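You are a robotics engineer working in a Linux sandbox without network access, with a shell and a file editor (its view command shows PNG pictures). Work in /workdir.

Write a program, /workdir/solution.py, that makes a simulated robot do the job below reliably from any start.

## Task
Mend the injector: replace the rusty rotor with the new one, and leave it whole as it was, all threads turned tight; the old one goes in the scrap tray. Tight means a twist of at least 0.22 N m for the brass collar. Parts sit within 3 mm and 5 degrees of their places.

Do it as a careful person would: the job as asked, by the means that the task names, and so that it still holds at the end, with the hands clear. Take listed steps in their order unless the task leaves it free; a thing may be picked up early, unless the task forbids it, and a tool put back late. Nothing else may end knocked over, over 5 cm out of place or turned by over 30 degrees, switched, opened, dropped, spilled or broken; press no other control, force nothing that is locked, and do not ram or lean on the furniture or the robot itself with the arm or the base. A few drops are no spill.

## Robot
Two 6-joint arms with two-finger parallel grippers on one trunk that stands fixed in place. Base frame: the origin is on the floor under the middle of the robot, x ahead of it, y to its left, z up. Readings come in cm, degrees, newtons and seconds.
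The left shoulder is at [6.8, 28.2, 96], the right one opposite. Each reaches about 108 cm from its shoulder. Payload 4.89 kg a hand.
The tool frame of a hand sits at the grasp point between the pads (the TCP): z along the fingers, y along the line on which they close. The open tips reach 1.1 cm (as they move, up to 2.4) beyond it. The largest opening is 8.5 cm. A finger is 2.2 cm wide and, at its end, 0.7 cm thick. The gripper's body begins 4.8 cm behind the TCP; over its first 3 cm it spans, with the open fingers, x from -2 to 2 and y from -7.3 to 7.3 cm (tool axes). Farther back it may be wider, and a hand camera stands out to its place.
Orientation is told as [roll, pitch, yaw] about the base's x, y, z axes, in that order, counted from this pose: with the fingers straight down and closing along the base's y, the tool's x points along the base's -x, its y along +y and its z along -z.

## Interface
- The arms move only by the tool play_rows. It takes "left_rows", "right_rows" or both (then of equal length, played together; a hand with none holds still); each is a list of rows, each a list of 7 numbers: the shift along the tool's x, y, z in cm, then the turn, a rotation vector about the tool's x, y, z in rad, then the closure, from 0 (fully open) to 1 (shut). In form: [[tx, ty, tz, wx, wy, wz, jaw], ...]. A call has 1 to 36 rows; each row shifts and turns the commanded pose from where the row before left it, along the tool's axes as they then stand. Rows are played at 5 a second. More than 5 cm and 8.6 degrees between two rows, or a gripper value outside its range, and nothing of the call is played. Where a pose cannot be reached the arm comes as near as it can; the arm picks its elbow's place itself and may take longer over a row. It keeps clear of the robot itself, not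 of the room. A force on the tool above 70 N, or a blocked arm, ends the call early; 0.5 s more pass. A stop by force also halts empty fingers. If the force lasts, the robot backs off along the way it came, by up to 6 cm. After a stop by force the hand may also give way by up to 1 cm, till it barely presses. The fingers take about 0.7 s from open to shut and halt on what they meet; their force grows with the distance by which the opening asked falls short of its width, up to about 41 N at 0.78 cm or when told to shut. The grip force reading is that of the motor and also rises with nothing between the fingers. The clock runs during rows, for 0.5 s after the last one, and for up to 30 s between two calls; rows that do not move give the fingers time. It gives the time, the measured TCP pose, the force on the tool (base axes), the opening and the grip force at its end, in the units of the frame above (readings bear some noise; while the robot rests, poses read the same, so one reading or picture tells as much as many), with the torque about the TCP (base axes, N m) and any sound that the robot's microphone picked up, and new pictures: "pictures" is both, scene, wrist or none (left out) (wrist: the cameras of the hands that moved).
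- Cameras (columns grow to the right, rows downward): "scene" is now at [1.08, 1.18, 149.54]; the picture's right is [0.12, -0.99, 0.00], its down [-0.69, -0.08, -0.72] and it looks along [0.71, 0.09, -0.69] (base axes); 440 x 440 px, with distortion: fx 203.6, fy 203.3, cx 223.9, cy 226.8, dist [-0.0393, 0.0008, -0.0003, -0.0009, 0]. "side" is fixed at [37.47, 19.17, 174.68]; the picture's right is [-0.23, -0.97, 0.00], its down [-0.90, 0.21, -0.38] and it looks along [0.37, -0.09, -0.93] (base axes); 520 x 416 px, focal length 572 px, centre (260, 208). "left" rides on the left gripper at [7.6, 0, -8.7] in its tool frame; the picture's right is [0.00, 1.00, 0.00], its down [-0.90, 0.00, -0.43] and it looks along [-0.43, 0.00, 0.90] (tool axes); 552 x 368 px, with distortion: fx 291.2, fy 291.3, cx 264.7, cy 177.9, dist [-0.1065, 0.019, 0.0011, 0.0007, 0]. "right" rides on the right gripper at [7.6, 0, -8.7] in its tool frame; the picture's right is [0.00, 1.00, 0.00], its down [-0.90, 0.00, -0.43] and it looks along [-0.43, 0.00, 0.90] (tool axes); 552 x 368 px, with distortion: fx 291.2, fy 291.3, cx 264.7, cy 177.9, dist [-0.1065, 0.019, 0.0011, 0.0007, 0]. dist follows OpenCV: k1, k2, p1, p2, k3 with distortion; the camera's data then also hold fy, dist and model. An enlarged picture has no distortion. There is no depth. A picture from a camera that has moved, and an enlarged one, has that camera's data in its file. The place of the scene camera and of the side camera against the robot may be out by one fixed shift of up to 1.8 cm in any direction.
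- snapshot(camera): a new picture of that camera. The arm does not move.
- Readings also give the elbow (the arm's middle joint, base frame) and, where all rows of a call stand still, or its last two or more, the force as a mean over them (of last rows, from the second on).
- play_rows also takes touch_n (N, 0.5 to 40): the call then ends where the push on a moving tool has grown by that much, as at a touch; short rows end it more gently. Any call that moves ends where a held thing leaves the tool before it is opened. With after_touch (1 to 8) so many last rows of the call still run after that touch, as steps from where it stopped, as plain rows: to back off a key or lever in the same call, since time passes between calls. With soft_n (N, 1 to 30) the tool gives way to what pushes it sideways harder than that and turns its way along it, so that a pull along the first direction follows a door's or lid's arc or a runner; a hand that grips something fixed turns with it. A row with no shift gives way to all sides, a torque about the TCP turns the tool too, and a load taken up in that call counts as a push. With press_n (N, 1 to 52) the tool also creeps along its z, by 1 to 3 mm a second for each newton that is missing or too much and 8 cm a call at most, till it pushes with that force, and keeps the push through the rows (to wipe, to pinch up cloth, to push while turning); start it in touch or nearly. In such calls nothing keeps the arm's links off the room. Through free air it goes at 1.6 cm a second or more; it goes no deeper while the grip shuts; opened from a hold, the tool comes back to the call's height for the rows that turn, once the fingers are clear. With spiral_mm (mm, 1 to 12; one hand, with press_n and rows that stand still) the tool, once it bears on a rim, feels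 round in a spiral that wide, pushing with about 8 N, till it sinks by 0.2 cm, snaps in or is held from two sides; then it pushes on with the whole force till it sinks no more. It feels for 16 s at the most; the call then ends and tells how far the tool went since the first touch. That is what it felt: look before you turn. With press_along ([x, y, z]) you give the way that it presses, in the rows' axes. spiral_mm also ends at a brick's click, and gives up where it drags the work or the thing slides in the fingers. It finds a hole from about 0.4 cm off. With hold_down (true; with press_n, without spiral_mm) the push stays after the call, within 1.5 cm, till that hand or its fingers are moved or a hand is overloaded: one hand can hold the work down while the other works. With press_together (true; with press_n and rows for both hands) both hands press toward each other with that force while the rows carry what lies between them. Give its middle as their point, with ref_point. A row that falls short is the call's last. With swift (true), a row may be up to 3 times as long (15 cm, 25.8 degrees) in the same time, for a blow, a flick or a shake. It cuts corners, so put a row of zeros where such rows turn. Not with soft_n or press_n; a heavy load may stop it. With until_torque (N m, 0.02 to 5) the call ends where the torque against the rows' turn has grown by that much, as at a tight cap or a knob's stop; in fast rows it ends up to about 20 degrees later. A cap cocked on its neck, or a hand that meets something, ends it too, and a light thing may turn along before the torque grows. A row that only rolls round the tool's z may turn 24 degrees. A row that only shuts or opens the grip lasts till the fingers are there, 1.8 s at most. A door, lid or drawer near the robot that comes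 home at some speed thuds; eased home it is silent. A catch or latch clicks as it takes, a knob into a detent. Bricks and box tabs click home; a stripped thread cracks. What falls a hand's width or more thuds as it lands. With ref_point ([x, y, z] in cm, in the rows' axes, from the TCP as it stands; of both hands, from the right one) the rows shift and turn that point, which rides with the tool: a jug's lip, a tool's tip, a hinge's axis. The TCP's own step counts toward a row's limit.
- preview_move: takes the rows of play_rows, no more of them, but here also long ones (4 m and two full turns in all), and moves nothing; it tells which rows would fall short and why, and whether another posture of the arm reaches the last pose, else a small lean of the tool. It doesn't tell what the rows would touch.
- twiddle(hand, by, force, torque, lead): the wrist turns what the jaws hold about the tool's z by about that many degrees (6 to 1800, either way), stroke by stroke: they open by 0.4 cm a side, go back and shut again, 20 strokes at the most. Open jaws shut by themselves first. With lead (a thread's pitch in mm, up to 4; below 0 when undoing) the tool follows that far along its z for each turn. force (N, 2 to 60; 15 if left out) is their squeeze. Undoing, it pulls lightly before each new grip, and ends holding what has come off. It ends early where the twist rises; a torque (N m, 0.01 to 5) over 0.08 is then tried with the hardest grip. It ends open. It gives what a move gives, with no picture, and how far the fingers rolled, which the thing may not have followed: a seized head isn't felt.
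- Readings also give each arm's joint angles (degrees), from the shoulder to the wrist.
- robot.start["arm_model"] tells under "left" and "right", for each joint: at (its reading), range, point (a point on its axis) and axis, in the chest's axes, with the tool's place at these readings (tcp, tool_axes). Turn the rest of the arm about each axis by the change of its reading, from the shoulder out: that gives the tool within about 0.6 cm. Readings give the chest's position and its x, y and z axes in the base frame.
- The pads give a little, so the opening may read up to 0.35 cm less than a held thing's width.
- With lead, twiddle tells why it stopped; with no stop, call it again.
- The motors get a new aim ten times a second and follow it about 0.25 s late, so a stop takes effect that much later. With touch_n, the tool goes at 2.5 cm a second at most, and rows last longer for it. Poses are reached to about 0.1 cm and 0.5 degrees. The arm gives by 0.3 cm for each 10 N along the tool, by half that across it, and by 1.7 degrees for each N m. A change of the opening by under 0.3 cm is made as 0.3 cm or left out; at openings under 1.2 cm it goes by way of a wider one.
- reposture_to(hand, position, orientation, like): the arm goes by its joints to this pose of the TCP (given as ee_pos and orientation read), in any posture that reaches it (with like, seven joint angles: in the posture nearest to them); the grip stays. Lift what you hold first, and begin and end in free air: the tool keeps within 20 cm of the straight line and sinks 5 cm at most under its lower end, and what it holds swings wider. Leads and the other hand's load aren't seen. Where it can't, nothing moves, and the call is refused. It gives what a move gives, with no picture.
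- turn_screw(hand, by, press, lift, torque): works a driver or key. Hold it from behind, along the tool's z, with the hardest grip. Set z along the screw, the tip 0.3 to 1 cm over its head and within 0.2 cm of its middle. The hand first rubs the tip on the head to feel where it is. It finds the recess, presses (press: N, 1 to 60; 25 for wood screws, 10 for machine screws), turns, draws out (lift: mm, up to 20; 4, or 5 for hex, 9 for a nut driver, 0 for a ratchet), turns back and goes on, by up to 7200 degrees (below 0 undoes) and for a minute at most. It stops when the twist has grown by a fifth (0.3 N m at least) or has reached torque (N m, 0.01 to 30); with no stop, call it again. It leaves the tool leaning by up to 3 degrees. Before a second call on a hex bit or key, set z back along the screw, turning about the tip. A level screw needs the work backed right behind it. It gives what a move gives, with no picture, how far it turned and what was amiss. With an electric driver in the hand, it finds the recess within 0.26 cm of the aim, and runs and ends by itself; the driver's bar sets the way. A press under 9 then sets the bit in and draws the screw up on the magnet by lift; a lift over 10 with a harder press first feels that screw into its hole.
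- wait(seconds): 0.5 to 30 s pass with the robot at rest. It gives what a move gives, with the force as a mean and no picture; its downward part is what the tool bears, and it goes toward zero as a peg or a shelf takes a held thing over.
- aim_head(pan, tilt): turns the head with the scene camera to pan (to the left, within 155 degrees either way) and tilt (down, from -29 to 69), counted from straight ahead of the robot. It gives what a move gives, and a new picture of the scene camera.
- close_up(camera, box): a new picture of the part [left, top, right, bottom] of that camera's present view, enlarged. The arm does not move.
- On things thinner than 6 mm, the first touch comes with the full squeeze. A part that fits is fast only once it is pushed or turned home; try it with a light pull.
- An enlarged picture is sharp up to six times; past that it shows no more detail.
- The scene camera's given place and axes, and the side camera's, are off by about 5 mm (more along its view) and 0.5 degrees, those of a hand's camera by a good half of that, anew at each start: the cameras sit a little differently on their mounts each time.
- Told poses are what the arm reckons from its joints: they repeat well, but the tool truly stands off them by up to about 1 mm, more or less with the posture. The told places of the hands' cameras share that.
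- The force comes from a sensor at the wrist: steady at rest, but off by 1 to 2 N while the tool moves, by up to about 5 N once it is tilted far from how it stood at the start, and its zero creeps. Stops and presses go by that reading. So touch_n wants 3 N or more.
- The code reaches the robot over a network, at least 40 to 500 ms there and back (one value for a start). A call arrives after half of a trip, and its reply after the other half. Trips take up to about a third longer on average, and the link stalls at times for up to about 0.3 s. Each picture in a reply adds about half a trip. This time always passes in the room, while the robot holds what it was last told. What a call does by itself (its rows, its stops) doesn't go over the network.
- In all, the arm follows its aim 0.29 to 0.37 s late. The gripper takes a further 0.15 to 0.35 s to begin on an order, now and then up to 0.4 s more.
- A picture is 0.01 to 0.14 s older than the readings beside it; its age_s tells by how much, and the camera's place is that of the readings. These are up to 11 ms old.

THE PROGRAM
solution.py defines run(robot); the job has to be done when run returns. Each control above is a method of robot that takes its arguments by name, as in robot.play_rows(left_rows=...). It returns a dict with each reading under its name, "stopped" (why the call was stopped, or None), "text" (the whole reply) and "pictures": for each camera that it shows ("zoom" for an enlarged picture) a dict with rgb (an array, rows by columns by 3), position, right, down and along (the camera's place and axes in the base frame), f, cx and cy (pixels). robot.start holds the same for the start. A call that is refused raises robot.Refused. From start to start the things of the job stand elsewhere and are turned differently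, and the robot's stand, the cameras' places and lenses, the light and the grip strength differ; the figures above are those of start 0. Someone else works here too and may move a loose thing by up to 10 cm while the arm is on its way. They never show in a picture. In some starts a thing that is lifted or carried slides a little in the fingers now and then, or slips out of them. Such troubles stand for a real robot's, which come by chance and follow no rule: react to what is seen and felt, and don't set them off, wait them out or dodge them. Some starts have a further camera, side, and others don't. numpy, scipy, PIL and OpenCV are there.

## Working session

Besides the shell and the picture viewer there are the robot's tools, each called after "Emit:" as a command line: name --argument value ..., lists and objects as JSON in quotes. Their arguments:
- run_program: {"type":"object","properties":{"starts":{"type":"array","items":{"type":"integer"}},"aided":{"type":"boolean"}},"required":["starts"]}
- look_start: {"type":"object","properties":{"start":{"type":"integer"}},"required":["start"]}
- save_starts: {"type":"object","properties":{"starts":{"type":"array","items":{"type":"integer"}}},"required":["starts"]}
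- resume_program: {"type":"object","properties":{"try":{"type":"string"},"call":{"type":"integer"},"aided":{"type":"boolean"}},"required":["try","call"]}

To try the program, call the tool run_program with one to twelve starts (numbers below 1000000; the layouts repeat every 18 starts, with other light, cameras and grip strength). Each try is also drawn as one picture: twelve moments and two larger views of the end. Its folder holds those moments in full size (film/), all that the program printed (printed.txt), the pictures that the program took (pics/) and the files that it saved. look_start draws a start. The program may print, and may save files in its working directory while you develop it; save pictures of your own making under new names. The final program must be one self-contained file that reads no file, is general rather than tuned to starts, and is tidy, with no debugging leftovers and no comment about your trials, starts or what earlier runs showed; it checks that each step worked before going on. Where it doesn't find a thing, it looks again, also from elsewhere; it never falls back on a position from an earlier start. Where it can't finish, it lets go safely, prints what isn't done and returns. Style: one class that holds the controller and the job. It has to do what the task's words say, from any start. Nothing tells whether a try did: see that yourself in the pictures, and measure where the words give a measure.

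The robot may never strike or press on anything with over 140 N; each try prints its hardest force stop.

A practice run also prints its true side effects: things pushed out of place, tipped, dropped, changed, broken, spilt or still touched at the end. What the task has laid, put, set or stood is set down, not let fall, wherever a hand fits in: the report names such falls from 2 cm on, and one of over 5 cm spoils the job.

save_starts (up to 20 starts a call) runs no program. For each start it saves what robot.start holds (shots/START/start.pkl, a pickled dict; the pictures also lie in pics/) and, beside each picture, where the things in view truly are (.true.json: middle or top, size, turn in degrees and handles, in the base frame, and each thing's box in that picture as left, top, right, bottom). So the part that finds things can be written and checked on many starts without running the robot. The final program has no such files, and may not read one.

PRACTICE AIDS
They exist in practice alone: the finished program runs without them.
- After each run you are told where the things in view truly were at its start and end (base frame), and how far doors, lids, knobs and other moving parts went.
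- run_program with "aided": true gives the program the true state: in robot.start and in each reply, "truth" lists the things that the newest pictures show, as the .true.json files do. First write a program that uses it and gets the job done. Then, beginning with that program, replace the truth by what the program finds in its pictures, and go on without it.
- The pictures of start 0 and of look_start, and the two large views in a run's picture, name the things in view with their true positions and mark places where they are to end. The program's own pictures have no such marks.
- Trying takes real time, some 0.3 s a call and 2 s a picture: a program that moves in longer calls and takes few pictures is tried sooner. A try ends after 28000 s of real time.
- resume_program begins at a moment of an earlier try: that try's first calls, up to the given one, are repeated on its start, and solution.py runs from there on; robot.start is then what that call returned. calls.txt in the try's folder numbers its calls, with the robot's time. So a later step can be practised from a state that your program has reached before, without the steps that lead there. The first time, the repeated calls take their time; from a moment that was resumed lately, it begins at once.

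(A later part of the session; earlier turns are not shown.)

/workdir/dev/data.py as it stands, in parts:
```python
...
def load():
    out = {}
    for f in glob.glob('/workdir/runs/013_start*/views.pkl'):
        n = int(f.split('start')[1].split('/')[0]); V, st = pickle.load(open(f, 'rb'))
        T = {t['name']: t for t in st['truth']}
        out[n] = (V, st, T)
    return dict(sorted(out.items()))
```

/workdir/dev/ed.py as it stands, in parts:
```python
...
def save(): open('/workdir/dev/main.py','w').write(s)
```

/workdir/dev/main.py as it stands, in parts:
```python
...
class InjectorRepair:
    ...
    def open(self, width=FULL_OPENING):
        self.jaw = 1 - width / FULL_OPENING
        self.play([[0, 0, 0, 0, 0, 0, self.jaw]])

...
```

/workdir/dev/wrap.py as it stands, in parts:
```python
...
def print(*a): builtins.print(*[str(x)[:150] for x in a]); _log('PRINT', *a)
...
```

```bash
cd /workdir; sed -n 1,420p dev/main.py
```

```text
"""Replaces the rusty rotor of the grout injector with the new one.

The right hand does the work and its camera does the looking. Lengths are in cm, angles in degrees,
forces in N and torques in N m; places are in the base frame. A pose is [x, y, z, yaw, pitch].
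"""
import itertools

import cv2
import numpy as np
from scipy.optimize import least_squares
from scipy.spatial.transform import Rotation

UP = np.array([0.0, 0.0, 1.0])

# The robot.
FULL_OPENING = 8.5
FINGERTIP = 2.3                     # shut fingertips beyond the TCP
LEFT_REST = (42, 45, 115, 0, 0)
SEARCH_POSES = [(x, y, 116, 0, -15) for x in (60, 44) for y in (-4, -20, 10, -38)]

# The parts. Heights are counted from the bench top.
TIP_HEIGHT = 17.4                   # the outlet's blue tip on the whole injector
TIP_RADII = (0.75, 1.4)
OUTLET_LENGTH, OUTLET_WIDTH = 5.6, 3.2
COLLAR_HEIGHT, COLLAR_WIDTH = 12.8, 5.6
THREAD_PITCH, THREAD_LENGTH = 0.2, 0.6
NECK_HEIGHT = 12.2
HEAD_HEIGHT = 14.2                  # the head of a rotor that sits in the bore
ROTOR_LENGTH, ROTOR_WIDTH = 11.2, 1.8
BLOCK_HEIGHT = 3.5
TRAY_SIZE, TRAY_FLOOR, TRAY_RIM = (16.0, 10.0), 0.4, 3.5
TIGHT = 0.3

# Least hue, greatest hue, least saturation.
COLOURS = {'blue': (205, 250, 0.3), 'pale blue': (205, 250, 0.14), 'brass': (34, 62, 0.3), 'orange': (8, 25, 0.35),
           'red': (-18, 13, 0.25), 'rust': (14, 36, 0.25), 'wood': (22, 44, 0.22)}


class InjectorRepair:
    """The controller and the job. A step that goes wrong raises RuntimeError and is tried again."""

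    def __init__(self, robot):
        self.robot = robot
        self.state = robot.start
        self.pose = self.aim = None     # the commanded pose, as five numbers and as (place, axes)
        self.jaw = 0.0
        self.mount = np.zeros(6)        # how the hand camera sits off its told place: shift and turn
        self.axis = None                # where the injector's axis meets the bench
        self.mid_yaw = 0.0              # the yaw in the middle of the wrist's travel, over the injector
        self.stand = None               # the head of the new rotor
        self.tray = None                # middle and direction of the scrap tray
        self.spot = None                # where the outlet waits on the bench
        self.held = None                # foot and top of the part in the hand, in the tool's axes

    # ---------------------------------------------------------------- moving

    @staticmethod
    def axes(yaw, pitch, roll=0.0):
        return Rotation.from_euler('xyz', [roll, pitch, yaw], degrees=True).as_matrix() @ np.diag([-1.0, 1.0, -1.0])

    @staticmethod
    def heading(angle):
        return np.array([np.cos(np.radians(angle)), np.sin(np.radians(angle)), 0.0])

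    def measured(self, hand='right'):
        roll, pitch, yaw = self.state[hand + '_orientation']
        place = np.array(self.state[hand + '_ee_pos'], float)
        return np.r_[place, yaw, pitch], (place, self.axes(yaw, pitch, roll))

    def sync(self):
        """Takes the measured pose as the commanded one, with the yaw counted on past half a turn."""
        near = 0.0 if self.pose is None else self.pose[3]
        self.pose, self.aim = self.measured()
        self.pose[3] = near + (self.pose[3] - near + 180) % 360 - 180

    def rows(self, pose, aim, way, step, turn):
        rows = []
        for goal in np.array(way, float):
            change = goal - pose
            count = int(max(np.linalg.norm(change[:3]) / step, np.linalg.norm(change[3:]) / turn)) + 1
            for between in np.linspace(pose, goal, count + 1)[1:]:
                place, axes = between[:3], self.axes(*between[3:])
                twist = Rotation.from_matrix(aim[1].T @ axes).as_rotvec()
                rows.append(np.r_[(place - aim[0]) @ aim[1], twist, self.jaw].tolist())
                aim = place, axes
            pose = goal
        return rows, pose, aim

    def play(self, rows, **guard):
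        """Plays the rows and tells whether the guard ended them."""
        for first in range(0, len(rows), 36):
            self.state = self.robot.play_rows(right_rows=rows[first:first + 36], **guard)
            stop = self.state['stopped']
            if stop and 'asked' in stop:
                self.sync()
                return True
            if stop or 'out of reach' in self.state['text']:
                self.sync()
                raise RuntimeError(stop.split(';')[0] if stop else 'a pose is out of reach')
        return False

    def move(self, *way, step=4.0, turn=7.0, **guard):
        """Moves through the poses and tells whether a touch ended the move."""
        rows, pose, aim = self.rows(self.pose, self.aim, way, step, turn)
        self.pose, self.aim = pose, aim
        return self.play(rows, **guard)

    def reachable(self, *way):
        rows = self.rows(self.pose, self.aim, way, 12.0, 20.0)[0]
        return 'every row is in reach' in self.robot.preview_move(right_rows=rows)['text']

    def at_height(self, z):
        return np.r_[self.pose[:2], z, self.pose[3:]]

    def rest(self):
        """Lets the arm settle in free air and clears what the commanded pose has drifted."""
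        self.play([[0, 0, 0, 0, 0, 0, self.jaw]])
        self.sync()

    def travel(self, goal):
        """Goes to a pose up, across and down, so that the fingers pass over the injector."""
        level = max(self.axis[2] + TIP_HEIGHT + 4.5, min(self.pose[2], goal[2]))
        way = [self.at_height(max(level, self.pose[2])), np.r_[goal[:2], max(level, goal[2]), goal[3:]], goal]
        self.move(*way)

    def spin(self, angle, rise=0.0, per_row=24.0, **guard):
        """Turns the upright hand about its axis, counter-clockwise from above, and tells whether the guard ended it."""
        count = int(np.ceil(abs(angle) / per_row))
        self.pose = self.pose + [0, 0, rise, angle, 0]
        self.aim = self.aim[0] + rise * UP, self.aim[1] @ Rotation.from_euler('z', -angle, degrees=True).as_matrix()
        row = [0, 0, -rise / count, 0, 0, float(np.radians(-angle / count)), self.jaw]
        ended = self.play([row] * count, **guard)
        if ended:
            self.pose[3] += 360 * round((self.mid_yaw - self.state['right_joint angles'][-1] - self.pose[3]) / 360)
        return ended

    def open(self, width=FULL_OPENING):
        self.jaw = 1 - width / FULL_OPENING
        self.play([[0, 0, 0, 0, 0, 0, self.jaw]])

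    def holds(self, width):
        return abs(self.state['right_width'] - width) < 0.45

    def grasp(self, width, name):
        self.open(0)
        if not self.holds(width):
            raise RuntimeError(f'the fingers did not close on the {name}')

    def lower(self, z, force=5.0):
        """Sinks slowly to a touch and gives its height, or None if nothing is met down to z."""
        if self.move(self.at_height(z), step=0.35, touch_n=force):
            return self.pose[2]
        return None

    # ---------------------------------------------------------------- seeing

    @staticmethod
    def view(picture):
        return {'rgb': cv2.GaussianBlur(picture['rgb'].astype(np.float32) / 255, (0, 0), 0.7),
                'eye': np.array(picture['position'], float),
                'axes': np.array([picture['right'], picture['down'], picture['along']], float).T,
                'lens': np.array([[picture['f'], 0, picture['cx']],
                                  [0, picture.get('fy', picture['f']), picture['cy']], [0, 0, 1]], float),
                'dist': np.array(picture.get('dist', np.zeros(5)), float)}

    def snap(self):
        """A picture from the resting hand, with a held part blacked out like the fingers."""
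        self.rest()
        view = self.view(self.robot.snapshot(camera='right')['pictures']['right'])
        if self.held is not None:
            for point in np.linspace(*self.held, 25) @ self.aim[1].T + self.aim[0]:
                radius = 1.3 * view['lens'][0, 0] / np.linalg.norm(point - view['eye'])
                cv2.circle(view['rgb'], np.int32(self.project(view, point)).tolist(), int(radius), (0, 0, 0), -1)
        return view

    def look(self, target, distance, yaw=0.0, pitch=0.0):
        """Takes a picture with the fingers pointing at the target; the hand leans back where the arm is too short."""
        for lean in (0, 15, 30):
            tilt = pitch - lean * np.sign(np.cos(np.radians(yaw)))
            goal = np.r_[target - distance * self.axes(yaw, tilt)[:, 2], yaw, tilt]
            if self.reachable(goal):
                self.travel(goal)
                break
        return self.snap()

    def camera(self, view):
        return view['eye'] + view['axes'] @ self.mount[:3], view['axes'] @ cv2.Rodrigues(self.mount[3:])[0]

    def project(self, view, points):
        eye, axes = self.camera(view)
        local = (points - eye) @ axes
        x, y = np.moveaxis(np.clip(local[..., :2] / np.maximum(local[..., 2:], 1e-3), -3, 3), -1, 0)
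        k1, k2, p1, p2, k3 = view['dist']
        r2 = x * x + y * y
        gain = 1 + r2 * (k1 + r2 * (k2 + r2 * k3))
        bent = np.stack([x * gain + 2 * p1 * x * y + p2 * (r2 + 2 * x * x),
                         y * gain + 2 * p2 * x * y + p1 * (r2 + 2 * y * y)], -1)
        return bent * view['lens'].diagonal()[:2] + view['lens'][:2, 2]

    def rays(self, view, pixels):
        flat = cv2.undistortPoints(np.array(pixels, float).reshape(-1, 1, 2), view['lens'], view['dist'])[:, 0]
        rays = np.c_[flat, np.ones(len(flat))] @ self.camera(view)[1].T
        return rays / np.linalg.norm(rays, axis=1, keepdims=True)

    def sample(self, view, points):
        """The colours at an array of points, and which of the points are in the picture."""
        pixels = self.project(view, points).astype(np.float32)
        rgb = cv2.remap(view['rgb'], pixels, None, cv2.INTER_LINEAR, borderMode=cv2.BORDER_REPLICATE)
        return rgb, ((pixels > 0) & (pixels < np.array(view['rgb'].shape[1::-1]) - 1)).all(-1)

    @staticmethod
    def grid(middle, half, cell):
        steps = np.arange(-round(half / cell), round(half / cell) + 1) * cell
        x, y = np.meshgrid(steps, steps)
        return middle + np.stack([x, y, 0 * x], -1)

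    @staticmethod
    def coloured(rgb, name):
        low, high, least = COLOURS[name]
        hue, saturation, value = cv2.split(cv2.cvtColor(rgb, cv2.COLOR_RGB2HSV))
        return ((hue - low) % 360 < high - low) & (saturation > least) & (value > 0.12)

    @staticmethod
    def ring_mean(image, cell, inner, outer):
        """The mean over a ring (or, from 0, a disc) about each cell."""
        steps = np.arange(-int(outer / cell) - 1, int(outer / cell) + 2) * cell
        radius = np.hypot(*np.meshgrid(steps, steps))
        kernel = np.clip((outer - radius) / cell + 0.5, 0, 1) * (radius >= inner)
        return cv2.filter2D(image.astype(np.float32), -1, kernel / kernel.sum())

    @staticmethod
    def peak(grid, score):
        best = np.unravel_index(score.argmax(), score.shape)
        return grid[best], float(score[best])

    def tip_score(self, view, grid):
        """How well the edges about each grid point follow the two circles of the outlet's blue tip."""
        cell = grid[0, 1, 0] - grid[0, 0, 0]
        rgb, seen = self.sample(view, grid)
        pixel = np.linalg.norm(grid.mean((0, 1)) - view['eye']) / view['lens'][0, 0] / cell
        image = cv2.GaussianBlur(np.sqrt(rgb), (0, 0), max(0.6, pixel / 2))
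        gx, gy = (cv2.Sobel(image, -1, *order) * pixel / 8 for order in ((1, 0), (0, 1)))
        window = np.ones([2 * int(np.ceil(2 * pixel)) + 1] * 2)
        weight = seen / (cv2.dilate((gx * gx + gy * gy).sum(2), window) + 0.015 ** 2)
        steps = np.arange(-int(TIP_RADII[1] / cell) - 2, int(TIP_RADII[1] / cell) + 3.0)
        x, y = np.meshgrid(steps, steps)
        band = sum(np.maximum(0, 1 - abs(np.hypot(x, y) - radius / cell)) for radius in TIP_RADII)
        band, angle = band / band.sum(), 2 * np.arctan2(y, x)
        edges = (cv2.filter2D((gx * gx - gy * gy).sum(2) * weight, -1, band * np.cos(angle))
                 + cv2.filter2D(2 * (gx * gy).sum(2) * weight, -1, band * np.sin(angle)))
        blue = self.ring_mean(self.coloured(rgb, 'pale blue'), cell, *TIP_RADII)
        return edges * np.minimum(1, blue / 0.3)

    def head_score(self, view, grid):
        """How much each grid point looks like a bare steel rotor head in front of wood."""
        cell = grid[0, 1, 0] - grid[0, 0, 0]
        rgb, seen = self.sample(view, grid)
        warmth = np.clip((rgb[..., 0] - rgb[..., 2]) / (rgb[..., 0] + rgb[..., 2] + 0.05) / 0.3, 0, 1)
        return seen * (self.ring_mean(warmth, cell, 0.9, 1.4) - self.ring_mean(warmth, cell, 0, 0.75))

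    def best_match(self, score, view, guess, within):
        """The point at the guess's height, and within so much of it, that scores best, and its score."""
        grid = self.grid(guess, within + 1.6, max(0.025, within / 150))
        return self.peak(grid, score(view, grid) * (np.linalg.norm(grid - guess, axis=2) < within))

    def blue_blobs(self, view):
        """The line of sight and the angular width of each roundish blue blob."""
        for colour in ('blue', 'pale blue'):
            mask = cv2.morphologyEx(self.coloured(view['rgb'], colour).astype(np.uint8), cv2.MORPH_OPEN, np.ones((2, 2)))
            for outline in cv2.findContours(mask, cv2.RETR_EXTERNAL, cv2.CHAIN_APPROX_NONE)[0]:
                middle, sides, _ = cv2.minAreaRect(outline)
                if min(sides) > 8 and max(sides) < 1.8 * min(sides):
                    ray, beside = self.rays(view, [middle, (middle[0] + min(sides) + 1, middle[1])])
                    yield ray, np.linalg.norm(ray - beside)

    def injector_score(self, view, tip):
        """How much of a brass collar and an orange body shows under the tip."""
        facing = np.degrees(np.arctan2(*(view['eye'] - tip)[1::-1]))
        rim = np.array([self.heading(facing + angle) for angle in np.linspace(-50, 50, 9)])
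        collar = tip + np.array([radius * rim - depth * UP for radius, depth in ((2.3, 4.6), (2.7, 5.2), (2.7, 6))])
        body = tip + np.array([2.6 * rim - depth * UP for depth in np.arange(8.5, 15)])
        return (min(1, 3 * self.coloured(self.sample(view, collar)[0], 'brass').mean())
                * self.coloured(self.sample(view, body)[0], 'orange').mean())

    def spot_injector(self, views):
        """The injector's tip, where two views agree on a blue blob of its true size; printed pictures fail that."""
        best, found = 0.4, None
        for one, other in itertools.combinations(views, 2):
            for (ray, width), (other_ray, other_width) in itertools.product(self.blue_blobs(one), self.blue_blobs(other)):
                ranges = np.linalg.lstsq(np.c_[ray, -other_ray], other['eye'] - one['eye'], rcond=None)[0]
                ends = np.array([one['eye'] + ranges[0] * ray, other['eye'] + ranges[1] * other_ray]) + 0.4 * UP
                sized = np.all(abs(ranges * [width, other_width] - 2.8) < 1.1)
                if sized and ray @ other_ray < 0.98 and np.linalg.norm(ends[0] - ends[1]) < 1.2:
                    score = min(self.injector_score(one, ends[0]), self.injector_score(other, ends[1]))
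                    if score > best:
                        best, found = score, ends.mean(0)
        return found

    def fit_tip(self, views, tip, within, calibrate=False):
        """The place of the blue tip that fits the views; with calibrate, the camera's seat is fitted along with it."""
        marks = [(view, *self.best_match(self.tip_score, view, tip, within)) for view in views]
        marks = [(view, self.project(view, point)) for view, point, score in marks if score > 0.38]
        if len(marks) < max(2, len(views) - 2):
            raise RuntimeError("the outlet's tip is not in sight")

        def misfit(unknown):
            if calibrate:
                self.mount = unknown[3:]
            errors = [(self.project(view, unknown[:3]) - pixel) * np.linalg.norm(tip - view['eye']) / view['lens'][0, 0]
                      for view, pixel in marks]
            return np.r_[np.ravel(errors) / 0.04, self.mount[:3] / 0.3, self.mount[3:] / 0.005]

        fit = least_squares(misfit, np.r_[tip, self.mount] if calibrate else tip, loss='soft_l1', f_scale=2)
        if np.median(abs(misfit(fit.x)[:-6])) > 2.5:
            raise RuntimeError("the views of the outlet's tip disagree")
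        return fit.x[:3]

    def spot_new_rotor(self, views):
        """The head of the new rotor, standing over its wooden block."""
        cell = 0.15
        grid = self.grid(self.axis + ROTOR_LENGTH * UP, 39, cell)
        total, count = 0, 0
        for view in views:
            block, seen = self.sample(view, grid - (ROTOR_LENGTH - BLOCK_HEIGHT) * UP)
            total = total + self.head_score(view, grid) * self.ring_mean(self.coloured(block, 'wood'), cell, 1.4, 3.2)
            count = count + (seen & self.sample(view, grid)[1])
        head, score = self.peak(grid, total / np.maximum(count, 2.5))
        return head if score > 0.3 else None

    def votes(self, views, grid, colour):
        """For each grid point, from -1 (no view shows the colour there) to 1 (all do). The black fingers don't vote."""
        total, count = 0, 0
        for view in views:
            rgb, seen = self.sample(view, grid)
            seen = seen & (rgb.max(2) > 0.16)
            total, count = total + seen * (2.0 * self.coloured(rgb, colour) - 1), count + seen
        return (total / np.maximum(count, 1)).astype(np.float32)

    def best_box(self, votes, grid, size, border):
        """Middle, direction and score of the box that is most voted for, with its border voted against."""
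        cell = grid[0, 1, 0] - grid[0, 0, 0]
        around = self.grid(np.zeros(3), np.hypot(*size) / 2 + 1.5 * border, cell)
        found = []
        for angle in range(0, 180, 3):
            outside = np.maximum(abs(around @ self.heading(angle)) - size[0] / 2,
                                 abs(around @ self.heading(angle + 90)) - size[1] / 2)
            box, edge = outside < 0, (outside >= 0) & (outside < border)
            middle, score = self.peak(grid, cv2.filter2D(votes, -1, (box / box.sum() - edge / edge.sum()) / 2))
            found.append((middle, angle, score))
        return max(found, key=lambda match: match[2])

    def spot_tray(self, views):
        """The middle of the red tray, on the bench, and the direction of its long side."""
        grid = self.grid(self.axis + 0.7 * TRAY_RIM * UP, 45, 0.3)
        middle, angle, score = self.best_box(self.votes(views, grid, 'red'), grid, TRAY_SIZE, 2.0)
        return (np.r_[middle[:2], self.axis[2]], angle) if score > 0.55 else None

    def spot_free_bench(self, views):
        """A bare patch of the bench, near the injector and on the robot's side of it."""
        cell = 0.3
        grid = self.grid(self.axis, 36, cell)
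        bare = cv2.medianBlur((self.votes(views, grid, 'wood') > 0).astype(np.uint8), 5)
        bare[np.linalg.norm((grid - self.stand)[..., :2], axis=2) < 5] = 0
        room = cv2.distanceTransform(bare, cv2.DIST_L2, 5) * cell
        offset = grid - self.axis
        distance = np.linalg.norm(offset, axis=2)
        merit = np.minimum(room, 9) - 0.3 * distance - 0.1 * offset[..., 0]
        spot, merit = self.peak(grid, np.where((room > 5.5) & (distance > 14), merit, -np.inf))
        return spot if np.isfinite(merit) else None

    def survey(self, spotter, name, views=None):
        """Looks over the bench from more and more places until the spotter finds its thing."""
        views = [] if views is None else views
        places = ((-10, 9), (-17, 0), (-10, -9), (-8, 22), (-24, 14), (-24, -14), (-8, -22))
        for count, place in enumerate(places, 1):
            if count > len(views):
                views.append(self.look(self.axis + (*place, 0), 32))
            found = spotter(views) if count >= 3 else None
            if found is not None:
                return found
        raise RuntimeError(f'{name} is not in sight')

    # ---------------------------------------------------------------- the job

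    def over_injector(self, height, yaw=0.0):
        return np.r_[self.axis + height * UP, yaw, 0]

    def find_injector(self):
        """Finds the injector, then measures its axis and the camera's seat from all round the tip."""
        views = [self.snap()]
        for pose in SEARCH_POSES:
            if self.reachable(pose):
                self.move(pose)
                views.append(self.snap())
                tip = self.spot_injector(views)
                if tip is not None:
                    break
        else:
            raise RuntimeError('the injector is not in sight')
        self.axis = tip - TIP_HEIGHT * UP
        views = [self.look(tip - (5, 0, 0), 14), self.look(tip, 5, pitch=-35), self.look(tip, 5)]
        self.mid_yaw = self.state['right_joint angles'][-1]
        views += [self.look(tip, 5, self.mid_yaw + angle) for angle in (70, 135, -75, -135)]
        for within in (1.8, 0.5):
            tip = self.fit_tip(views, tip, within, calibrate=True)
        self.axis = tip - TIP_HEIGHT * UP

    def find_the_rest(self):
        views = []
        self.stand = self.survey(self.spot_new_rotor, 'the new rotor', views)
        self.tray = self.survey(self.spot_tray, 'the scrap tray', views)
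        self.spot = self.survey(self.spot_free_bench, 'a free place on the bench', views)

    def reach_for_collar(self, height, yaw):
        self.open(COLLAR_WIDTH + 1.3)
        self.travel(self.over_injector(TIP_HEIGHT + 1, yaw))
        self.rest()
        if self.move(self.over_injector(height, yaw), step=0.5, touch_n=6):
            raise RuntimeError('the fingers met something on the way to the collar')
```

```bash
cd /workdir; sed -n 420,900p dev/main.py; cat dev/wrap.py dev/build.sh dev/ed.py dev/l.sh
```

```text
    def undo_collar(self):
        """Turns the collar, three quarters of a turn at a time, until a light pull lifts it."""
        self.reach_for_collar(COLLAR_HEIGHT + 0.3, self.mid_yaw - 135)
        for stroke in range(9):
            self.grasp(COLLAR_WIDTH, 'collar')
            self.spin(270, 0.75 * THREAD_PITCH * (stroke < 4))
            free = stroke >= 2 and self.gives_to_pull()
            self.open(COLLAR_WIDTH + 1.3)
            if free:
                return
            self.spin(-270)
        raise RuntimeError('the collar does not come off its thread')

    def gives_to_pull(self):
        start, before = self.pose, self.state['right_ee_pos'][2]
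        self.move(start + [0, 0, 0.5, 0, 0])
        rise = self.state['right_ee_pos'][2] - before
        self.move(start)
        return rise > 0.35

    def take(self, grip, foot, top, width, name):
        """Comes in along the fingers, grips the part that reaches from foot to top, and tries it with a short lift."""
        self.rest()
        if self.move(grip, step=0.5, touch_n=5):
            raise RuntimeError(f'the fingers met something on the way to the {name}')
        self.grasp(width, name)
        if self.move(grip + [0, 0, 1.5, 0, 0], step=0.4, touch_n=20):
            raise RuntimeError(f'the {name} is stuck')
        self.held = (np.array([foot, top]) - grip[:3]) @ self.axes(*grip[3:])

    def take_upright(self, top, length, width, depth, name):
        """Grips a standing part from above, with the fingertips so deep below its top."""
        self.open(width + 2.5)
        self.travel(np.r_[top + 3.5 * UP, 0, 0])
        self.take(np.r_[top + (FINGERTIP - depth) * UP, 0, 0], top - length * UP, top, width, name)

    def holding_at(self, point, share, yaw=0.0, pitch=0.0):
        """The pose that brings the held part's foot (share 0), middle (0.5) or top (1) to the point."""
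        part = self.held[0] + share * (self.held[1] - self.held[0])
        return np.r_[point - self.axes(yaw, pitch) @ part, yaw, pitch]

    def carry(self, seat, level, above):
        """Carries the upright part, with its foot at that height, until it hangs so far above the seat."""
        high = self.holding_at(np.r_[seat[:2], level], 0)
        self.move(self.at_height(max(high[2], self.pose[2])), step=2)
        self.move(high, self.holding_at(seat + above * UP, 0), step=2.5)
        self.rest()
        self.move(self.holding_at(seat + above * UP, 0))

    def let_go(self, play):
        self.held = None
        self.open(min(FULL_OPENING, self.state['right_width'] + play))

    def locate_outlet(self, guess):
        """The tip of the upright outlet, searched for about the guess."""
        for distance, yaw, within in ((7, 0, 4), (22, 0, 16), (22, 60, 16)):
            view = self.look(guess, distance, yaw)
            for height in (OUTLET_LENGTH, TIP_HEIGHT):
                tip, score = self.best_match(self.tip_score, view, np.r_[guess[:2], self.axis[2] + height], within)
                if score > 0.42:
                    return self.fit_tip([self.look(tip, 7, yaw) for yaw in (70, -60, 0)], tip, 1.0)
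        raise RuntimeError('the outlet is not in sight')

    def take_outlet(self, tip):
        """The collar comes along, hanging on the outlet's flange."""
        self.take_upright(tip, OUTLET_LENGTH, OUTLET_WIDTH, 3.5, 'outlet')

    def stand_outlet(self, seat):
        self.carry(seat, self.axis[2] + HEAD_HEIGHT + 3.3, 3.3)
        low = self.holding_at(seat, 0)[2]
        touch = self.lower(low - 1, 6)
        if touch is None or touch > low + 2:
            raise RuntimeError('the outlet did not come down on its place')
        self.let_go(2.5)

    def put_outlet_aside(self):
        if self.held is None:
            self.spot = self.survey(self.spot_free_bench, 'a free place on the bench')
            self.take_outlet(self.locate_outlet(self.axis + TIP_HEIGHT * UP))
        self.stand_outlet(self.spot)
        self.locate_outlet(self.spot + OUTLET_LENGTH * UP)

    def rotor_in_bore(self):
        """Feels with the shut fingers whether a rotor's head stands where it belongs."""
        level = HEAD_HEIGHT + FINGERTIP
        self.travel(self.over_injector(level + 5))
        self.open(0)
        self.move(self.over_injector(level + 1.2), step=0.5, touch_n=4)
        touch = self.lower(self.axis[2] + level - 0.9, 4)
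        self.move(self.over_injector(level + 5))
        self.open()
        return touch is not None and touch < self.axis[2] + level + 0.5

    def way_to_lay(self, middle, angle):
        """Poses that swing the held rotor level, about along the angle, well above the point; and the pose that lays it there."""
        for off, half in itertools.product((0, 8, -8, 15, -15, 20, -20), (-180, 0)):
            low = self.holding_at(middle + UP, 0.5, angle + half + off, 20)
            high = low + [0, 0, 13, 0, 0]
            shares = ((0.45, 0.45, 0.1, 0.12, 0.33), (0.8, 0.8, 0.8, 0.45, 1), (1, 1, 1, 1, 1))
            way = [self.pose + (high - self.pose) * share for share in shares]
            if abs(low[3] - self.mid_yaw) < 150 and self.reachable(*way, low):
                return way, low
        raise RuntimeError('the place to lay the rotor is out of reach')

    def lay(self, low):
        self.move(low + [0, 0, 13, 0, 0], low + [0, 0, 5, 0, 0], step=2.5)
        touch = self.lower(low[2] - 1.5, 4)
        if touch is None or touch > low[2] + 2.4:
            raise RuntimeError('the rotor did not come down on its place')
        self.let_go(1.5)
        self.move(low + [0, 0, 13, 0, 0])

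    def draw_old_rotor(self):
        """Grips the rotor's head from the side, so that the hand can lay it flat, and draws it up."""
        head = self.axis + HEAD_HEIGHT * UP
        for yaw in (5, 15, -5, 25, 35):
            axes = self.axes(yaw, -70)
            grip = np.r_[head - 0.35 * UP - 1.2 * axes[:, 2], yaw, -70]
            before = grip - np.r_[5 * axes[:, 2], 0, 0]
            above = before + [0, 0, 8, 0, 0]
            clear = abs((self.stand - head) @ self.heading(yaw + 90)) > 7.5 or (self.stand - head) @ self.heading(yaw) > 0
            if clear and self.reachable(above, before, grip):
                break
        else:
            raise RuntimeError('there is no way to reach the rusty rotor')
        self.open(ROTOR_WIDTH + 2.7)
        self.move(self.at_height(max(above[2], self.pose[2])), above, before)
        self.take(grip, head - ROTOR_LENGTH * UP, head, ROTOR_WIDTH, 'rusty rotor')
        self.move(grip + [0, 0, ROTOR_LENGTH, 0, 0], step=1.5)

    def rotor_in_tray(self, view):
        middle, angle = self.tray
        grid = self.grid(middle + (TRAY_FLOOR + 1) * UP, 9, 0.1)
        inside = ((abs((grid - middle) @ self.heading(angle)) < TRAY_SIZE[0] / 2 - 1.2)
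                  & (abs((grid - middle) @ self.heading(angle + 90)) < TRAY_SIZE[1] / 2 - 1.2))
        area = (self.coloured(self.sample(view, grid)[0], 'rust') & inside).sum() * 0.1 ** 2
        return area > 0.4 * ROTOR_LENGTH * ROTOR_WIDTH

    def scrap_old_rotor(self):
        if self.held is None:
            self.draw_old_rotor()
        for _ in range(4):
            way, low = self.way_to_lay(self.tray[0] + TRAY_FLOOR * UP, self.tray[1])
            self.move(*way, step=2.5, turn=6)
            expected = self.tray[0]
            self.tray = self.spot_tray([self.snap()]) or self.survey(self.spot_tray, 'the scrap tray')
            if np.linalg.norm(self.tray[0] - expected) < 1.5 and np.linalg.norm(self.pose - way[-1]) < 2:
                break
        else:
            raise RuntimeError('the scrap tray does not stay in its place')
        self.lay(self.way_to_lay(self.tray[0] + TRAY_FLOOR * UP, self.tray[1])[1])
        if not self.rotor_in_tray(self.snap()):
            raise RuntimeError('the rusty rotor is not in the tray')

    def take_new_rotor(self):
        views = [self.look(self.stand, 9, yaw) for yaw in (-80, 70, 0)]
        heads = [self.best_match(self.head_score, view, self.stand, 1.5) for view in views]
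        heads = [head for head, score in heads if score > 0.35]
        if len(heads) < 2:
            raise RuntimeError('the new rotor is not in its block')
        self.take_upright(np.mean(heads, 0), ROTOR_LENGTH, ROTOR_WIDTH, 1.6, 'new rotor')

    def fit_new_rotor(self):
        """Feels for the bore along the one line on which the rotor can swing in the fingers, then lets it down."""
        if self.held is None:
            self.take_new_rotor()
        mouth = self.axis + NECK_HEIGHT * UP
        for shift in (0, 0.6, -0.6, 1.2, -1.2):
            self.carry(mouth + (shift, 0, 0), mouth[2] + 2.3, 2.3)
            if self.lower(self.holding_at(mouth, 0)[2] - 2) is None:
                break
        else:
            raise RuntimeError('the new rotor does not find the bore')
        seat = self.holding_at(self.axis + HEAD_HEIGHT * UP, 1)
        self.move(np.r_[seat[:2], self.pose[2:]], step=0.4)
        touch = self.lower(seat[2] - 1)
        if touch is None or touch > seat[2] + 1.5:
            raise RuntimeError('the new rotor did not go down the bore')
        self.let_go(2.5)
        if not self.rotor_in_bore():
            raise RuntimeError('the new rotor does not sit in the bore')

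    def put_outlet_back(self):
        home = self.axis + TIP_HEIGHT * UP
        if self.held is None:
            self.take_outlet(self.locate_outlet(self.spot + OUTLET_LENGTH * UP))
        self.stand_outlet(home - OUTLET_LENGTH * UP)
        if np.linalg.norm(self.locate_outlet(home) - home) > 0.3:
            raise RuntimeError('the outlet does not sit on the neck')

    def tighten_collar(self):
        """Runs the collar down its thread, then turns it home in small steps while reading the twist."""
        self.reach_for_collar(COLLAR_HEIGHT + THREAD_LENGTH + 0.2, self.mid_yaw + 135)
        for stroke in range(7):
            self.grasp(COLLAR_WIDTH, 'collar')
            seated = self.spin(-270, -0.75 * THREAD_PITCH * (stroke < 4), per_row=16, until_torque=0.12)
            self.open(COLLAR_WIDTH + 1.3)
            self.spin(self.mid_yaw + 135 - self.pose[3] + 0.1)
            if seated and self.turn_home():
                return
        raise RuntimeError('the collar does not get tight')

    def turn_home(self):
        idle = self.state['right_ft_torque'][2]
        self.grasp(COLLAR_WIDTH, 'collar')
        tight = False
        for _ in range(8):
            self.spin(-8, per_row=4)
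            tight = self.state['right_ft_torque'][2] - idle > TIGHT
            if tight:
                self.spin(-14, per_row=4)
                break
        self.open(COLLAR_WIDTH + 1.3)
        self.spin(self.mid_yaw + 135 - self.pose[3])
        return tight

    def back_off(self):
        """Raises the hand. It keeps a part that it carries and lets go of anything else."""
        self.sync()
        if self.held is None or self.state['right_width'] < 1:
            self.let_go(2)
        if self.axis is not None:
            self.move(self.at_height(max(self.pose[2], self.axis[2] + TIP_HEIGHT + 9)), step=2.5)
            if self.held is None:
                self.move(self.over_injector(TIP_HEIGHT + 12) - [10, 0, 0, 0, 0])
                self.open()

    def attempt(self, name, step):
        for _ in range(4):
            try:
                step()
                return True
            except (RuntimeError, self.robot.Refused) as trouble:
                print(f'{name}: {trouble}')
            self.back_off()
        return False

    def run(self):
        self.sync()
        self.robot.play_rows(left_rows=self.rows(*self.measured('left'), [LEFT_REST], 4.0, 7.0)[0])
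        steps = [('find the injector', self.find_injector),
                 ('find the new rotor, the tray and a free place', self.find_the_rest),
                 ('undo the collar', self.undo_collar),
                 ('put the outlet and the collar aside', self.put_outlet_aside),
                 ('lay the rusty rotor in the scrap tray', self.scrap_old_rotor),
                 ('fit the new rotor', self.fit_new_rotor),
                 ('put the outlet and the collar back', self.put_outlet_back),
                 ('tighten the collar', self.tighten_collar)]
        while steps and self.attempt(*steps[0]):
            steps.pop(0)
        self.back_off()
        print('Not done: ' + '; '.join(name for name, _ in steps) if steps else 'The injector is mended.')


def run(robot):
    InjectorRepair(robot).run()


# ---- dev logging
import builtins, inspect, functools
_LOG = open('log.txt', 'w')
def _log(*a): builtins.print(*a, file=_LOG, flush=True)
def print(*a): builtins.print(*[str(x)[:150] for x in a]); _log('PRINT', *a)
np.set_printoptions(precision=2, suppress=True, linewidth=250)
class _Robot:
    def __init__(s, r): s._r = r; s.start = r.start; s.Refused = r.Refused; s.n = 0
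    def __getattr__(s, name):
        def call(**k):
            ctx = '<'.join(f.function for f in inspect.stack()[1:7] if f.function not in ('play', 'attempt', 'run', 'wrapped', '<listcomp>', '<module>', '_run_code'))
            s.n += 1
            r = getattr(s._r, name)(**k)
            if 'right_ee_pos' in r:
                known = ('clock', 'left_', 'right_', 'chest', 'head pan', 'right joints', 'stopped in')
                e = ' | '.join(x for x in r['text'].split('\n') if not x.startswith(known))
                _log(s.n, ctx, 't', r['clock'], r['right_ee_pos'], r['right_orientation'], 'F', r['right_force'], 'T', r['right_ft_torque'], 'w', r['right_width'], 'gf', r['right_grasp_force'], 'q', r['right_joint angles'][-1], (r['stopped'] or '')[:60], e[:200])
            elif name == 'preview_move':
                if 'every row' not in r['text']: _log(s.n, ctx, 'PREVIEW', r['text'][:200].replace('\n', ' '))
            else:
                _log(s.n, ctx, name, *['| %s %s y%s t%s' % (t['name'], t.get('centre'), t['yaw'], t.get('tilt')) for t in r.get('truth', []) if any(x in t['name'] for x in ('rotor', 'outlet', 'collar', 'scrap tray'))])
            return r
        return call
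def _trace(name):
    f = getattr(InjectorRepair, name)
    def wrapped(self, *a, **k):
        r = f(self, *a, **k); _log('   =', name, r, self.mount if name == 'fit_tip' and k else ''); return r
    setattr(InjectorRepair, name, wrapped)
for _n in dir(InjectorRepair):
    if _n.startswith(('spot_', 'rotor_in', 'locate')) or _n in ('fit_tip', 'best_match', 'best_box', 'lower', 'gives_to_pull', 'turn_home'): _trace(_n)
def run(robot): InjectorRepair(_Robot(robot)).run()
cd /workdir; cat dev/main.py dev/wrap.py "$@" > solution.py; python3 -m py_compile solution.py && rm -rf __pycache__
import re
s=open('/workdir/dev/main.py').read()
def rep(a,b):
    global s
    assert s.count(a)==1,(s.count(a),a)
    s=s.replace(a,b)
def func(name,new):
    global s
    m=re.search(r'    def %s\(.*?(?=\n    (?:def |@static|# ---)|\n\ndef run)'%name,s,re.S); assert m,name
    s=s[:m.start()]+new.strip('\n')+('\n' if new else '')+s[m.end()+(0 if new else 1):]
def save(): open('/workdir/dev/main.py','w').write(s)
#!/bin/bash
# l.sh rundir from-regex [nlines]
sed 's/the force on the tool changed by as much as was asked; the c/TOUCH/; s/brass //g; s/injector //g; s/, / /g' $1/log.txt | grep -v best_match | awk -v p="$2" -v n="${3:-60}" '$0~p{f=1} f&&c<n{print;c++}' | cut -c1-${4:-230}
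```

View /workdir/start0/pics/000_scene.png

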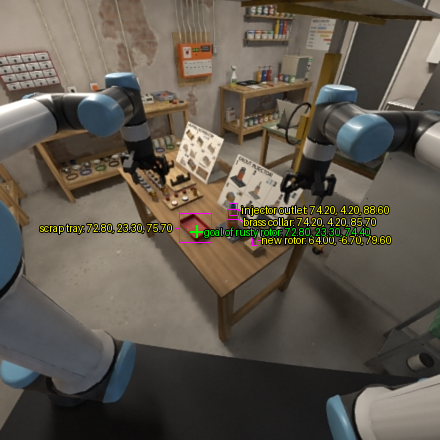

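```bash
cd /workdir; cat /tmp/wb.py; ls runs/016_start24 runs/016_start24/pics; ls runs/016_start25/pics | head -70; cat dev/mont.py; cat dev/data.py
```

```text
import sys,glob,pickle,json; sys.path.insert(0,'dev')
import numpy as np, cv2
from base import proj
np.set_printoptions(precision=2,suppress=True,linewidth=220)
def gains(rgb):
    px=cv2.resize(rgb,None,fx=.25,fy=.25,interpolation=cv2.INTER_AREA).reshape(-1,3)
    px=px[(px.min(1)>.2)&(px.max(1)<.95)]
    warm=px[:,0]/px[:,2]; lo,hi=np.percentile(warm,[10,35])
    g=np.median((px/px.mean(1,keepdims=True))[(warm>lo)&(warm<hi)],0)
    return 1/g
rows=[]
for f in sorted(glob.glob('shots/*/start.pkl'),key=lambda f:int(f.split('/')[1])):
    n=int(f.split('/')[1]); st=pickle.load(open(f,'rb')); pic=st['pictures']['right']
    T={}
    for c in ('scene','right','side','left'):
        try: T.update({t['name']:t for t in json.load(open(f'shots/{n}/pics/000_{c}.true.json'))['things']})
        except Exception: pass
    rot=np.array(T['new rotor']['centre']); rot[2]=74
    rgb=cv2.GaussianBlur(pic['rgb'].astype(np.float32)/255,(0,0),1.5); g=gains(rgb)
    def c(P,g):
        u=np.round(proj(pic,P)).astype(int).reshape(-1,2); u=u[(u[:,0]>=0)&(u[:,0]<552)&(u[:,1]>=0)&(u[:,1]<368)]
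        if not len(u): return [np.nan]*2
        h=cv2.cvtColor((np.median(rgb[u[:,1],u[:,0]],0)*g).astype(np.float32)[None,None],cv2.COLOR_RGB2HSV)[0,0]; return [(h[0]+60)%360-60,h[1]]
    W=rot+np.array([[x,y,0] for x in (-8,-6,-4) for y in (8,11,14)]); Tr=np.array(T['worm scrap']['top'])+np.array([[x,y,0] for x in (-1,0,1) for y in (-1,0,1)])
    rows.append([n,*(1/g),*c(W,1),*c(W,g),*c(Tr,1),*c(Tr,g),rgb.mean(),pic['f']])
R=np.array(rows)
print('n cast(rgb) wood raw(h,s) wood wb tray raw tray wb mean f')
for k,nm in ((np.nanmin,'min'),(np.nanmedian,'med'),(np.nanmax,'max'),(np.nanstd,'std')): print(nm,k(R,0))
print(R[np.argsort(R[:,1]/R[:,3])][[0,1,2,-3,-2,-1]])
print(R[np.argsort(R[:,-2])][[0,1,-2,-1]])
runs/016_start24:
calls.txt
film
film.png
log.txt
pics
printed.txt
solution.py

runs/016_start24/pics:
000_left.json
000_left.png
000_right.json
000_right.png
000_scene.json
000_scene.png
000_side.json
000_side.png
003_right.json
003_right.png
008_right.json
008_right.png
012_right.json
012_right.png
017_right.json
017_right.png
022_right.json
022_right.png
027_right.json
027_right.png
032_right.json
032_right.png
037_right.json
037_right.png
042_right.json
042_right.png
045_right.json
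045_right.png
050_right.json
050_right.png
055_right.json
055_right.png
060_right.json
060_right.png
065_right.json
065_right.png
070_right.json
070_right.png
075_right.json
075_right.png
079_right.json
079_right.png
085_right.json
085_right.png
088_right.json
088_right.png
093_right.json
093_right.png
098_right.json
098_right.png
102_right.json
102_right.png
107_right.json
107_right.png
112_right.json
112_right.png
117_right.json
117_right.png
122_right.json
122_right.png
126_right.json
126_right.png
130_right.json
130_right.png
135_right.json
135_right.png
139_right.json
139_right.png
144_right.json
144_right.png
148_right.json
148_right.png
153_right.json
153_right.png
158_right.json
158_right.png
162_right.json
162_right.png
167_right.json
167_right.png
000_left.json
000_left.png
000_right.json
000_right.png
000_scene.json
000_scene.png
000_side.json
000_side.png
003_right.json
003_right.png
008_right.json
008_right.png
012_right.json
012_right.png
017_right.json
017_right.png
021_right.json
021_right.png
026_right.json
026_right.png
031_right.json
031_right.png
036_right.json
036_right.png
040_right.json
040_right.png
048_right.json
048_right.png
052_right.json
052_right.png
057_right.json
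057_right.png
061_right.json
061_right.png
066_right.json
066_right.png
070_right.json
070_right.png
075_right.json
075_right.png
080_right.json
080_right.png
085_right.json
085_right.png
089_right.json
089_right.png
095_right.json
095_right.png
099_right.json
099_right.png
104_right.json
104_right.png
145_right.json
145_right.png
150_right.json
150_right.png
154_right.json
154_right.png
158_right.json
158_right.png
163_right.json
163_right.png
167_right.json
167_right.png
172_right.json
172_right.png
190_right.json
190_right.png
194_right.json
194_right.png
import sys
from PIL import Image, ImageDraw
out, cols = sys.argv[1], int(sys.argv[2]); fs = sys.argv[3:]
ims = [Image.open(f).convert('RGB') for f in fs]
w = max(i.width for i in ims); h = max(i.height for i in ims)
W = Image.new('RGB', (w * cols, h * ((len(ims) + cols - 1) // cols)))
for k, i in enumerate(ims):
    ImageDraw.Draw(i).text((3, 3), '/'.join(fs[k].split('/')[-3:]), fill=(255, 255, 0))
    W.paste(i, (k % cols * w, k // cols * h))
W.save(out)
import pickle, glob, numpy as np, cv2, sys
sys.path.insert(0, '/workdir/dev')
from base import proj
def load():
    out = {}
    for f in glob.glob('/workdir/runs/013_start*/views.pkl'):
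        n = int(f.split('start')[1].split('/')[0]); V, st = pickle.load(open(f, 'rb'))
        T = {t['name']: t for t in st['truth']}
        out[n] = (V, st, T)
    return dict(sorted(out.items()))
```

```bash
cd /workdir; ls runs | grep 016; python3 dev/mont.py /tmp/m.png 4 $(ls runs/016_start25/pics/*_right.png | sed -n '1,4p;11,13p;15p;22,25p'); python3 -c "
from PIL import Image; i=Image.open('/tmp/m.png'); i.resize((i.width*3//4,i.height*3//4)).save('/tmp/m.png')"
```

```text
016_start0
016_start13
016_start24
016_start25
016_start26
016_start27
016_start28
016_start29
016_start30
016_start31
016_start5
016_start7
```

View /tmp/m.png

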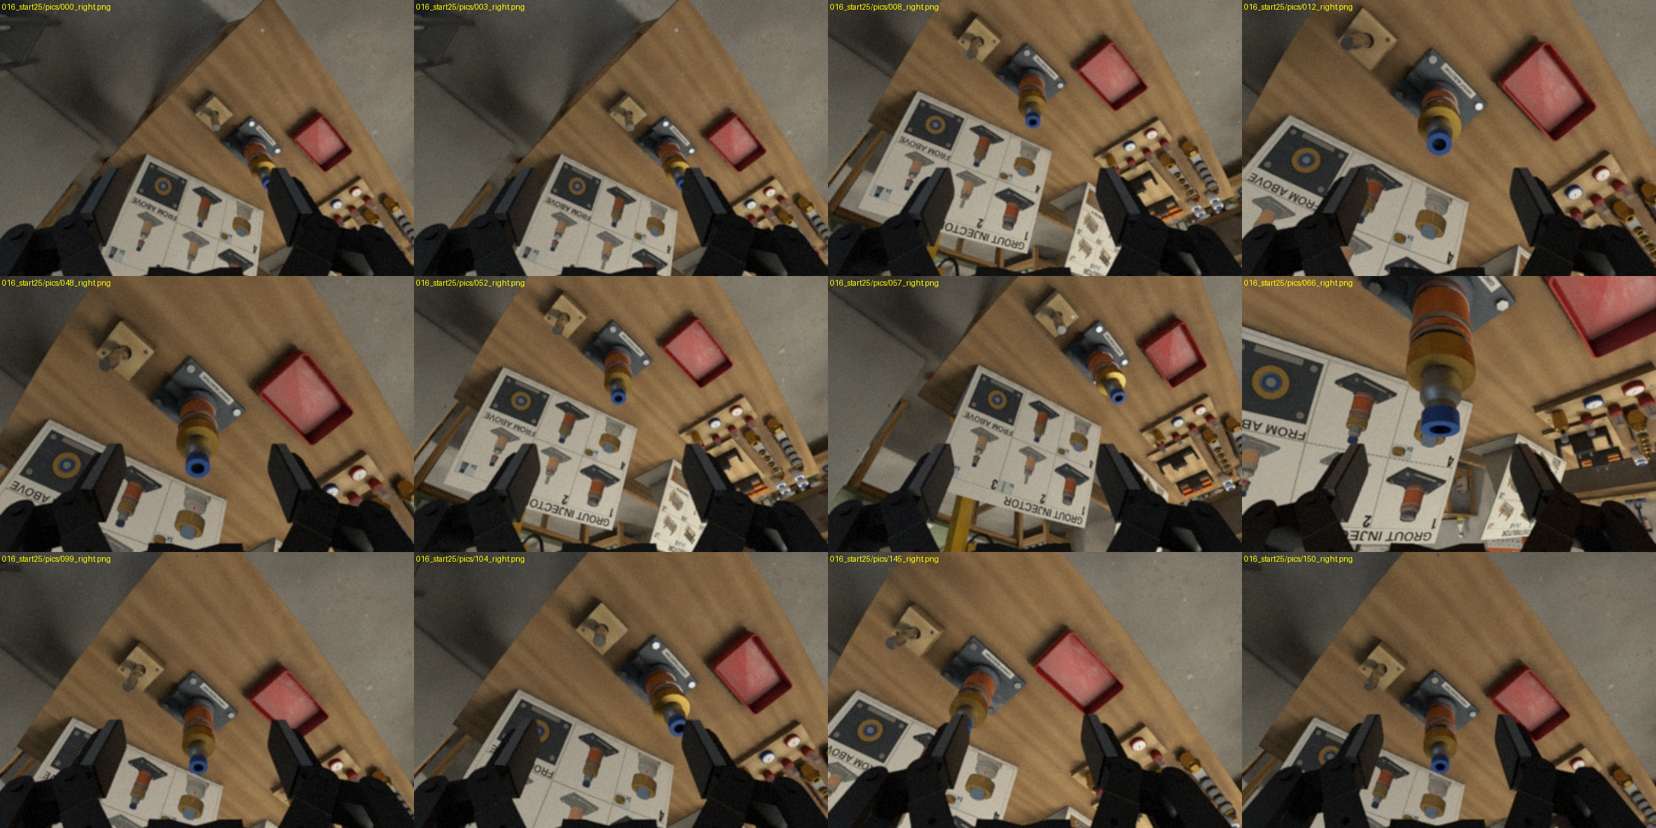

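```bash
cd /workdir; cat runs/016_start25/pics/012_right.json | head -c 900; echo; cat shots/25/pics/000_scene.true.json | python3 -c "
import json,sys
for t in json.load(sys.stdin)['things']: print({k:v for k,v in t.items() if k!='box'})" | cut -c1-260; cat dev/base.py | head -40
```

```text
{"position": [63.1, -2.91, 111.83], "right": [0.0026, 1.0, 0.0034], "down": [0.9007, -0.0038, 0.4344], "along": [0.4344, 0.0019, -0.9007], "f": 291.2, "cx": 264.7, "cy": 177.9, "fy": 291.3, "dist": [-0.1065, 0.019, 0.0011, 0.0007, 0], "model": "radial", "age_s": 0.018}
{'name': 'new rotor', 'centre': [64.0, -13.8, 79.6], 'size': [2.1, 2.1, 11.2], 'yaw': -135.0, 'tilt': 0, 'foot_top_z': [74.0, 85.2]}
{'name': 'injector outlet', 'centre': [74.2, -2.8, 88.6], 'size': [3.9, 3.8, 5.6], 'yaw': -135.0, 'tilt': 0, 'foot_top_z': [85.8, 91.4]}
{'name': 'brass collar', 'centre': [74.2, -2.8, 85.7], 'size': [5.6, 5.5, 2.2], 'yaw': -135.0, 'tilt': 0, 'foot_top_z': [84.6, 86.8]}
{'name': 'worm scrap', 'top': [72.8, 16.2, 74.4], 'size': [15.4, 9.4], 'yaw': -133.0}
{'name': 'scrap tray', 'centre': [72.8, 16.2, 75.7], 'size': [16.0, 10.0, 3.5], 'yaw': -133.0, 'tilt': 0, 'foot_top_z': [74.0, 77.5]}
import numpy as np, cv2, pickle
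from scipy.spatial.transform import Rotation as Rot
R0 = np.diag([-1.0, 1.0, -1.0])
def ori2R(o): return Rot.from_euler('xyz', o, degrees=True).as_matrix() @ R0
def down(yaw): return ori2R([0, 0, yaw])
class B:
    def __init__(s, robot):
        s.r = robot; s.last = robot.start; s.n = 0
        s.jaw = {h: 1 - min(1, s.last[h + '_width'] / 8.5) for h in ('left', 'right')}
    def pose(s, h): return np.array(s.last[h + '_ee_pos']), ori2R(s.last[h + '_orientation'])
    def rows(s, h, p, R, step=4.0, ang=7.5, jaw=None, frm=None):
        p0, Ra = frm or s.pose(h)
        rv = Rot.from_matrix(Ra.T @ R).as_rotvec()
        n = max(1, int(np.ceil(max(np.linalg.norm(p - p0) / step, np.degrees(np.linalg.norm(rv)) / ang))))
        out = []
        for i in range(n):
            Ri = Ra @ Rot.from_rotvec(rv * i / n).as_matrix()
            out.append([*map(float, Ri.T @ (p - p0) / n), *map(float, rv / n), float(s.jaw[h] if jaw is None else jaw)])
        return out
    def play(s, h, rows, **k):
        for i in range(0, len(rows), 36):
            s.last = s.r.play_rows(**{h + '_rows': rows[i:i + 36]}, **k)
            if s.last['stopped']: break
        return s.last
    def go(s, h, p, R=None, step=4.0, ang=7.5, **k):
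        if R is None: R = s.pose(h)[1]
        return s.play(h, s.rows(h, np.array(p, float), R, step, ang), **k)
    def grip(s, h, w, **k):
        s.jaw[h] = float(np.clip(1 - w / 8.5, 0, 1))
        return s.play(h, [[0, 0, 0, 0, 0, 0, s.jaw[h]]] * 2, **k)
    def show(s, h, tag=''):
        l = s.last
        print(tag, 't', l['clock'], 'pos', l[h + '_ee_pos'], 'ori', l[h + '_orientation'], 'F', l[h + '_force'], 'T', l[h + '_ft_torque'], 'w', l[h + '_width'], 'gf', l[h + '_grasp_force'], 'stop', l['stopped'])
    def extra(s):
        known = ('clock', 'left_', 'right_', 'chest', 'head pan')
        print('   >>', ' | '.join(x for x in s.last['text'].split('\n') if not x.startswith(known)))
    def keep(s, name, pic):
        pickle.dump(pic, open(name + '.pkl', 'wb'))
        cv2.imwrite(name + '.png', pic['rgb'][:, :, ::-1])
    def snap(s, cam, name):
```

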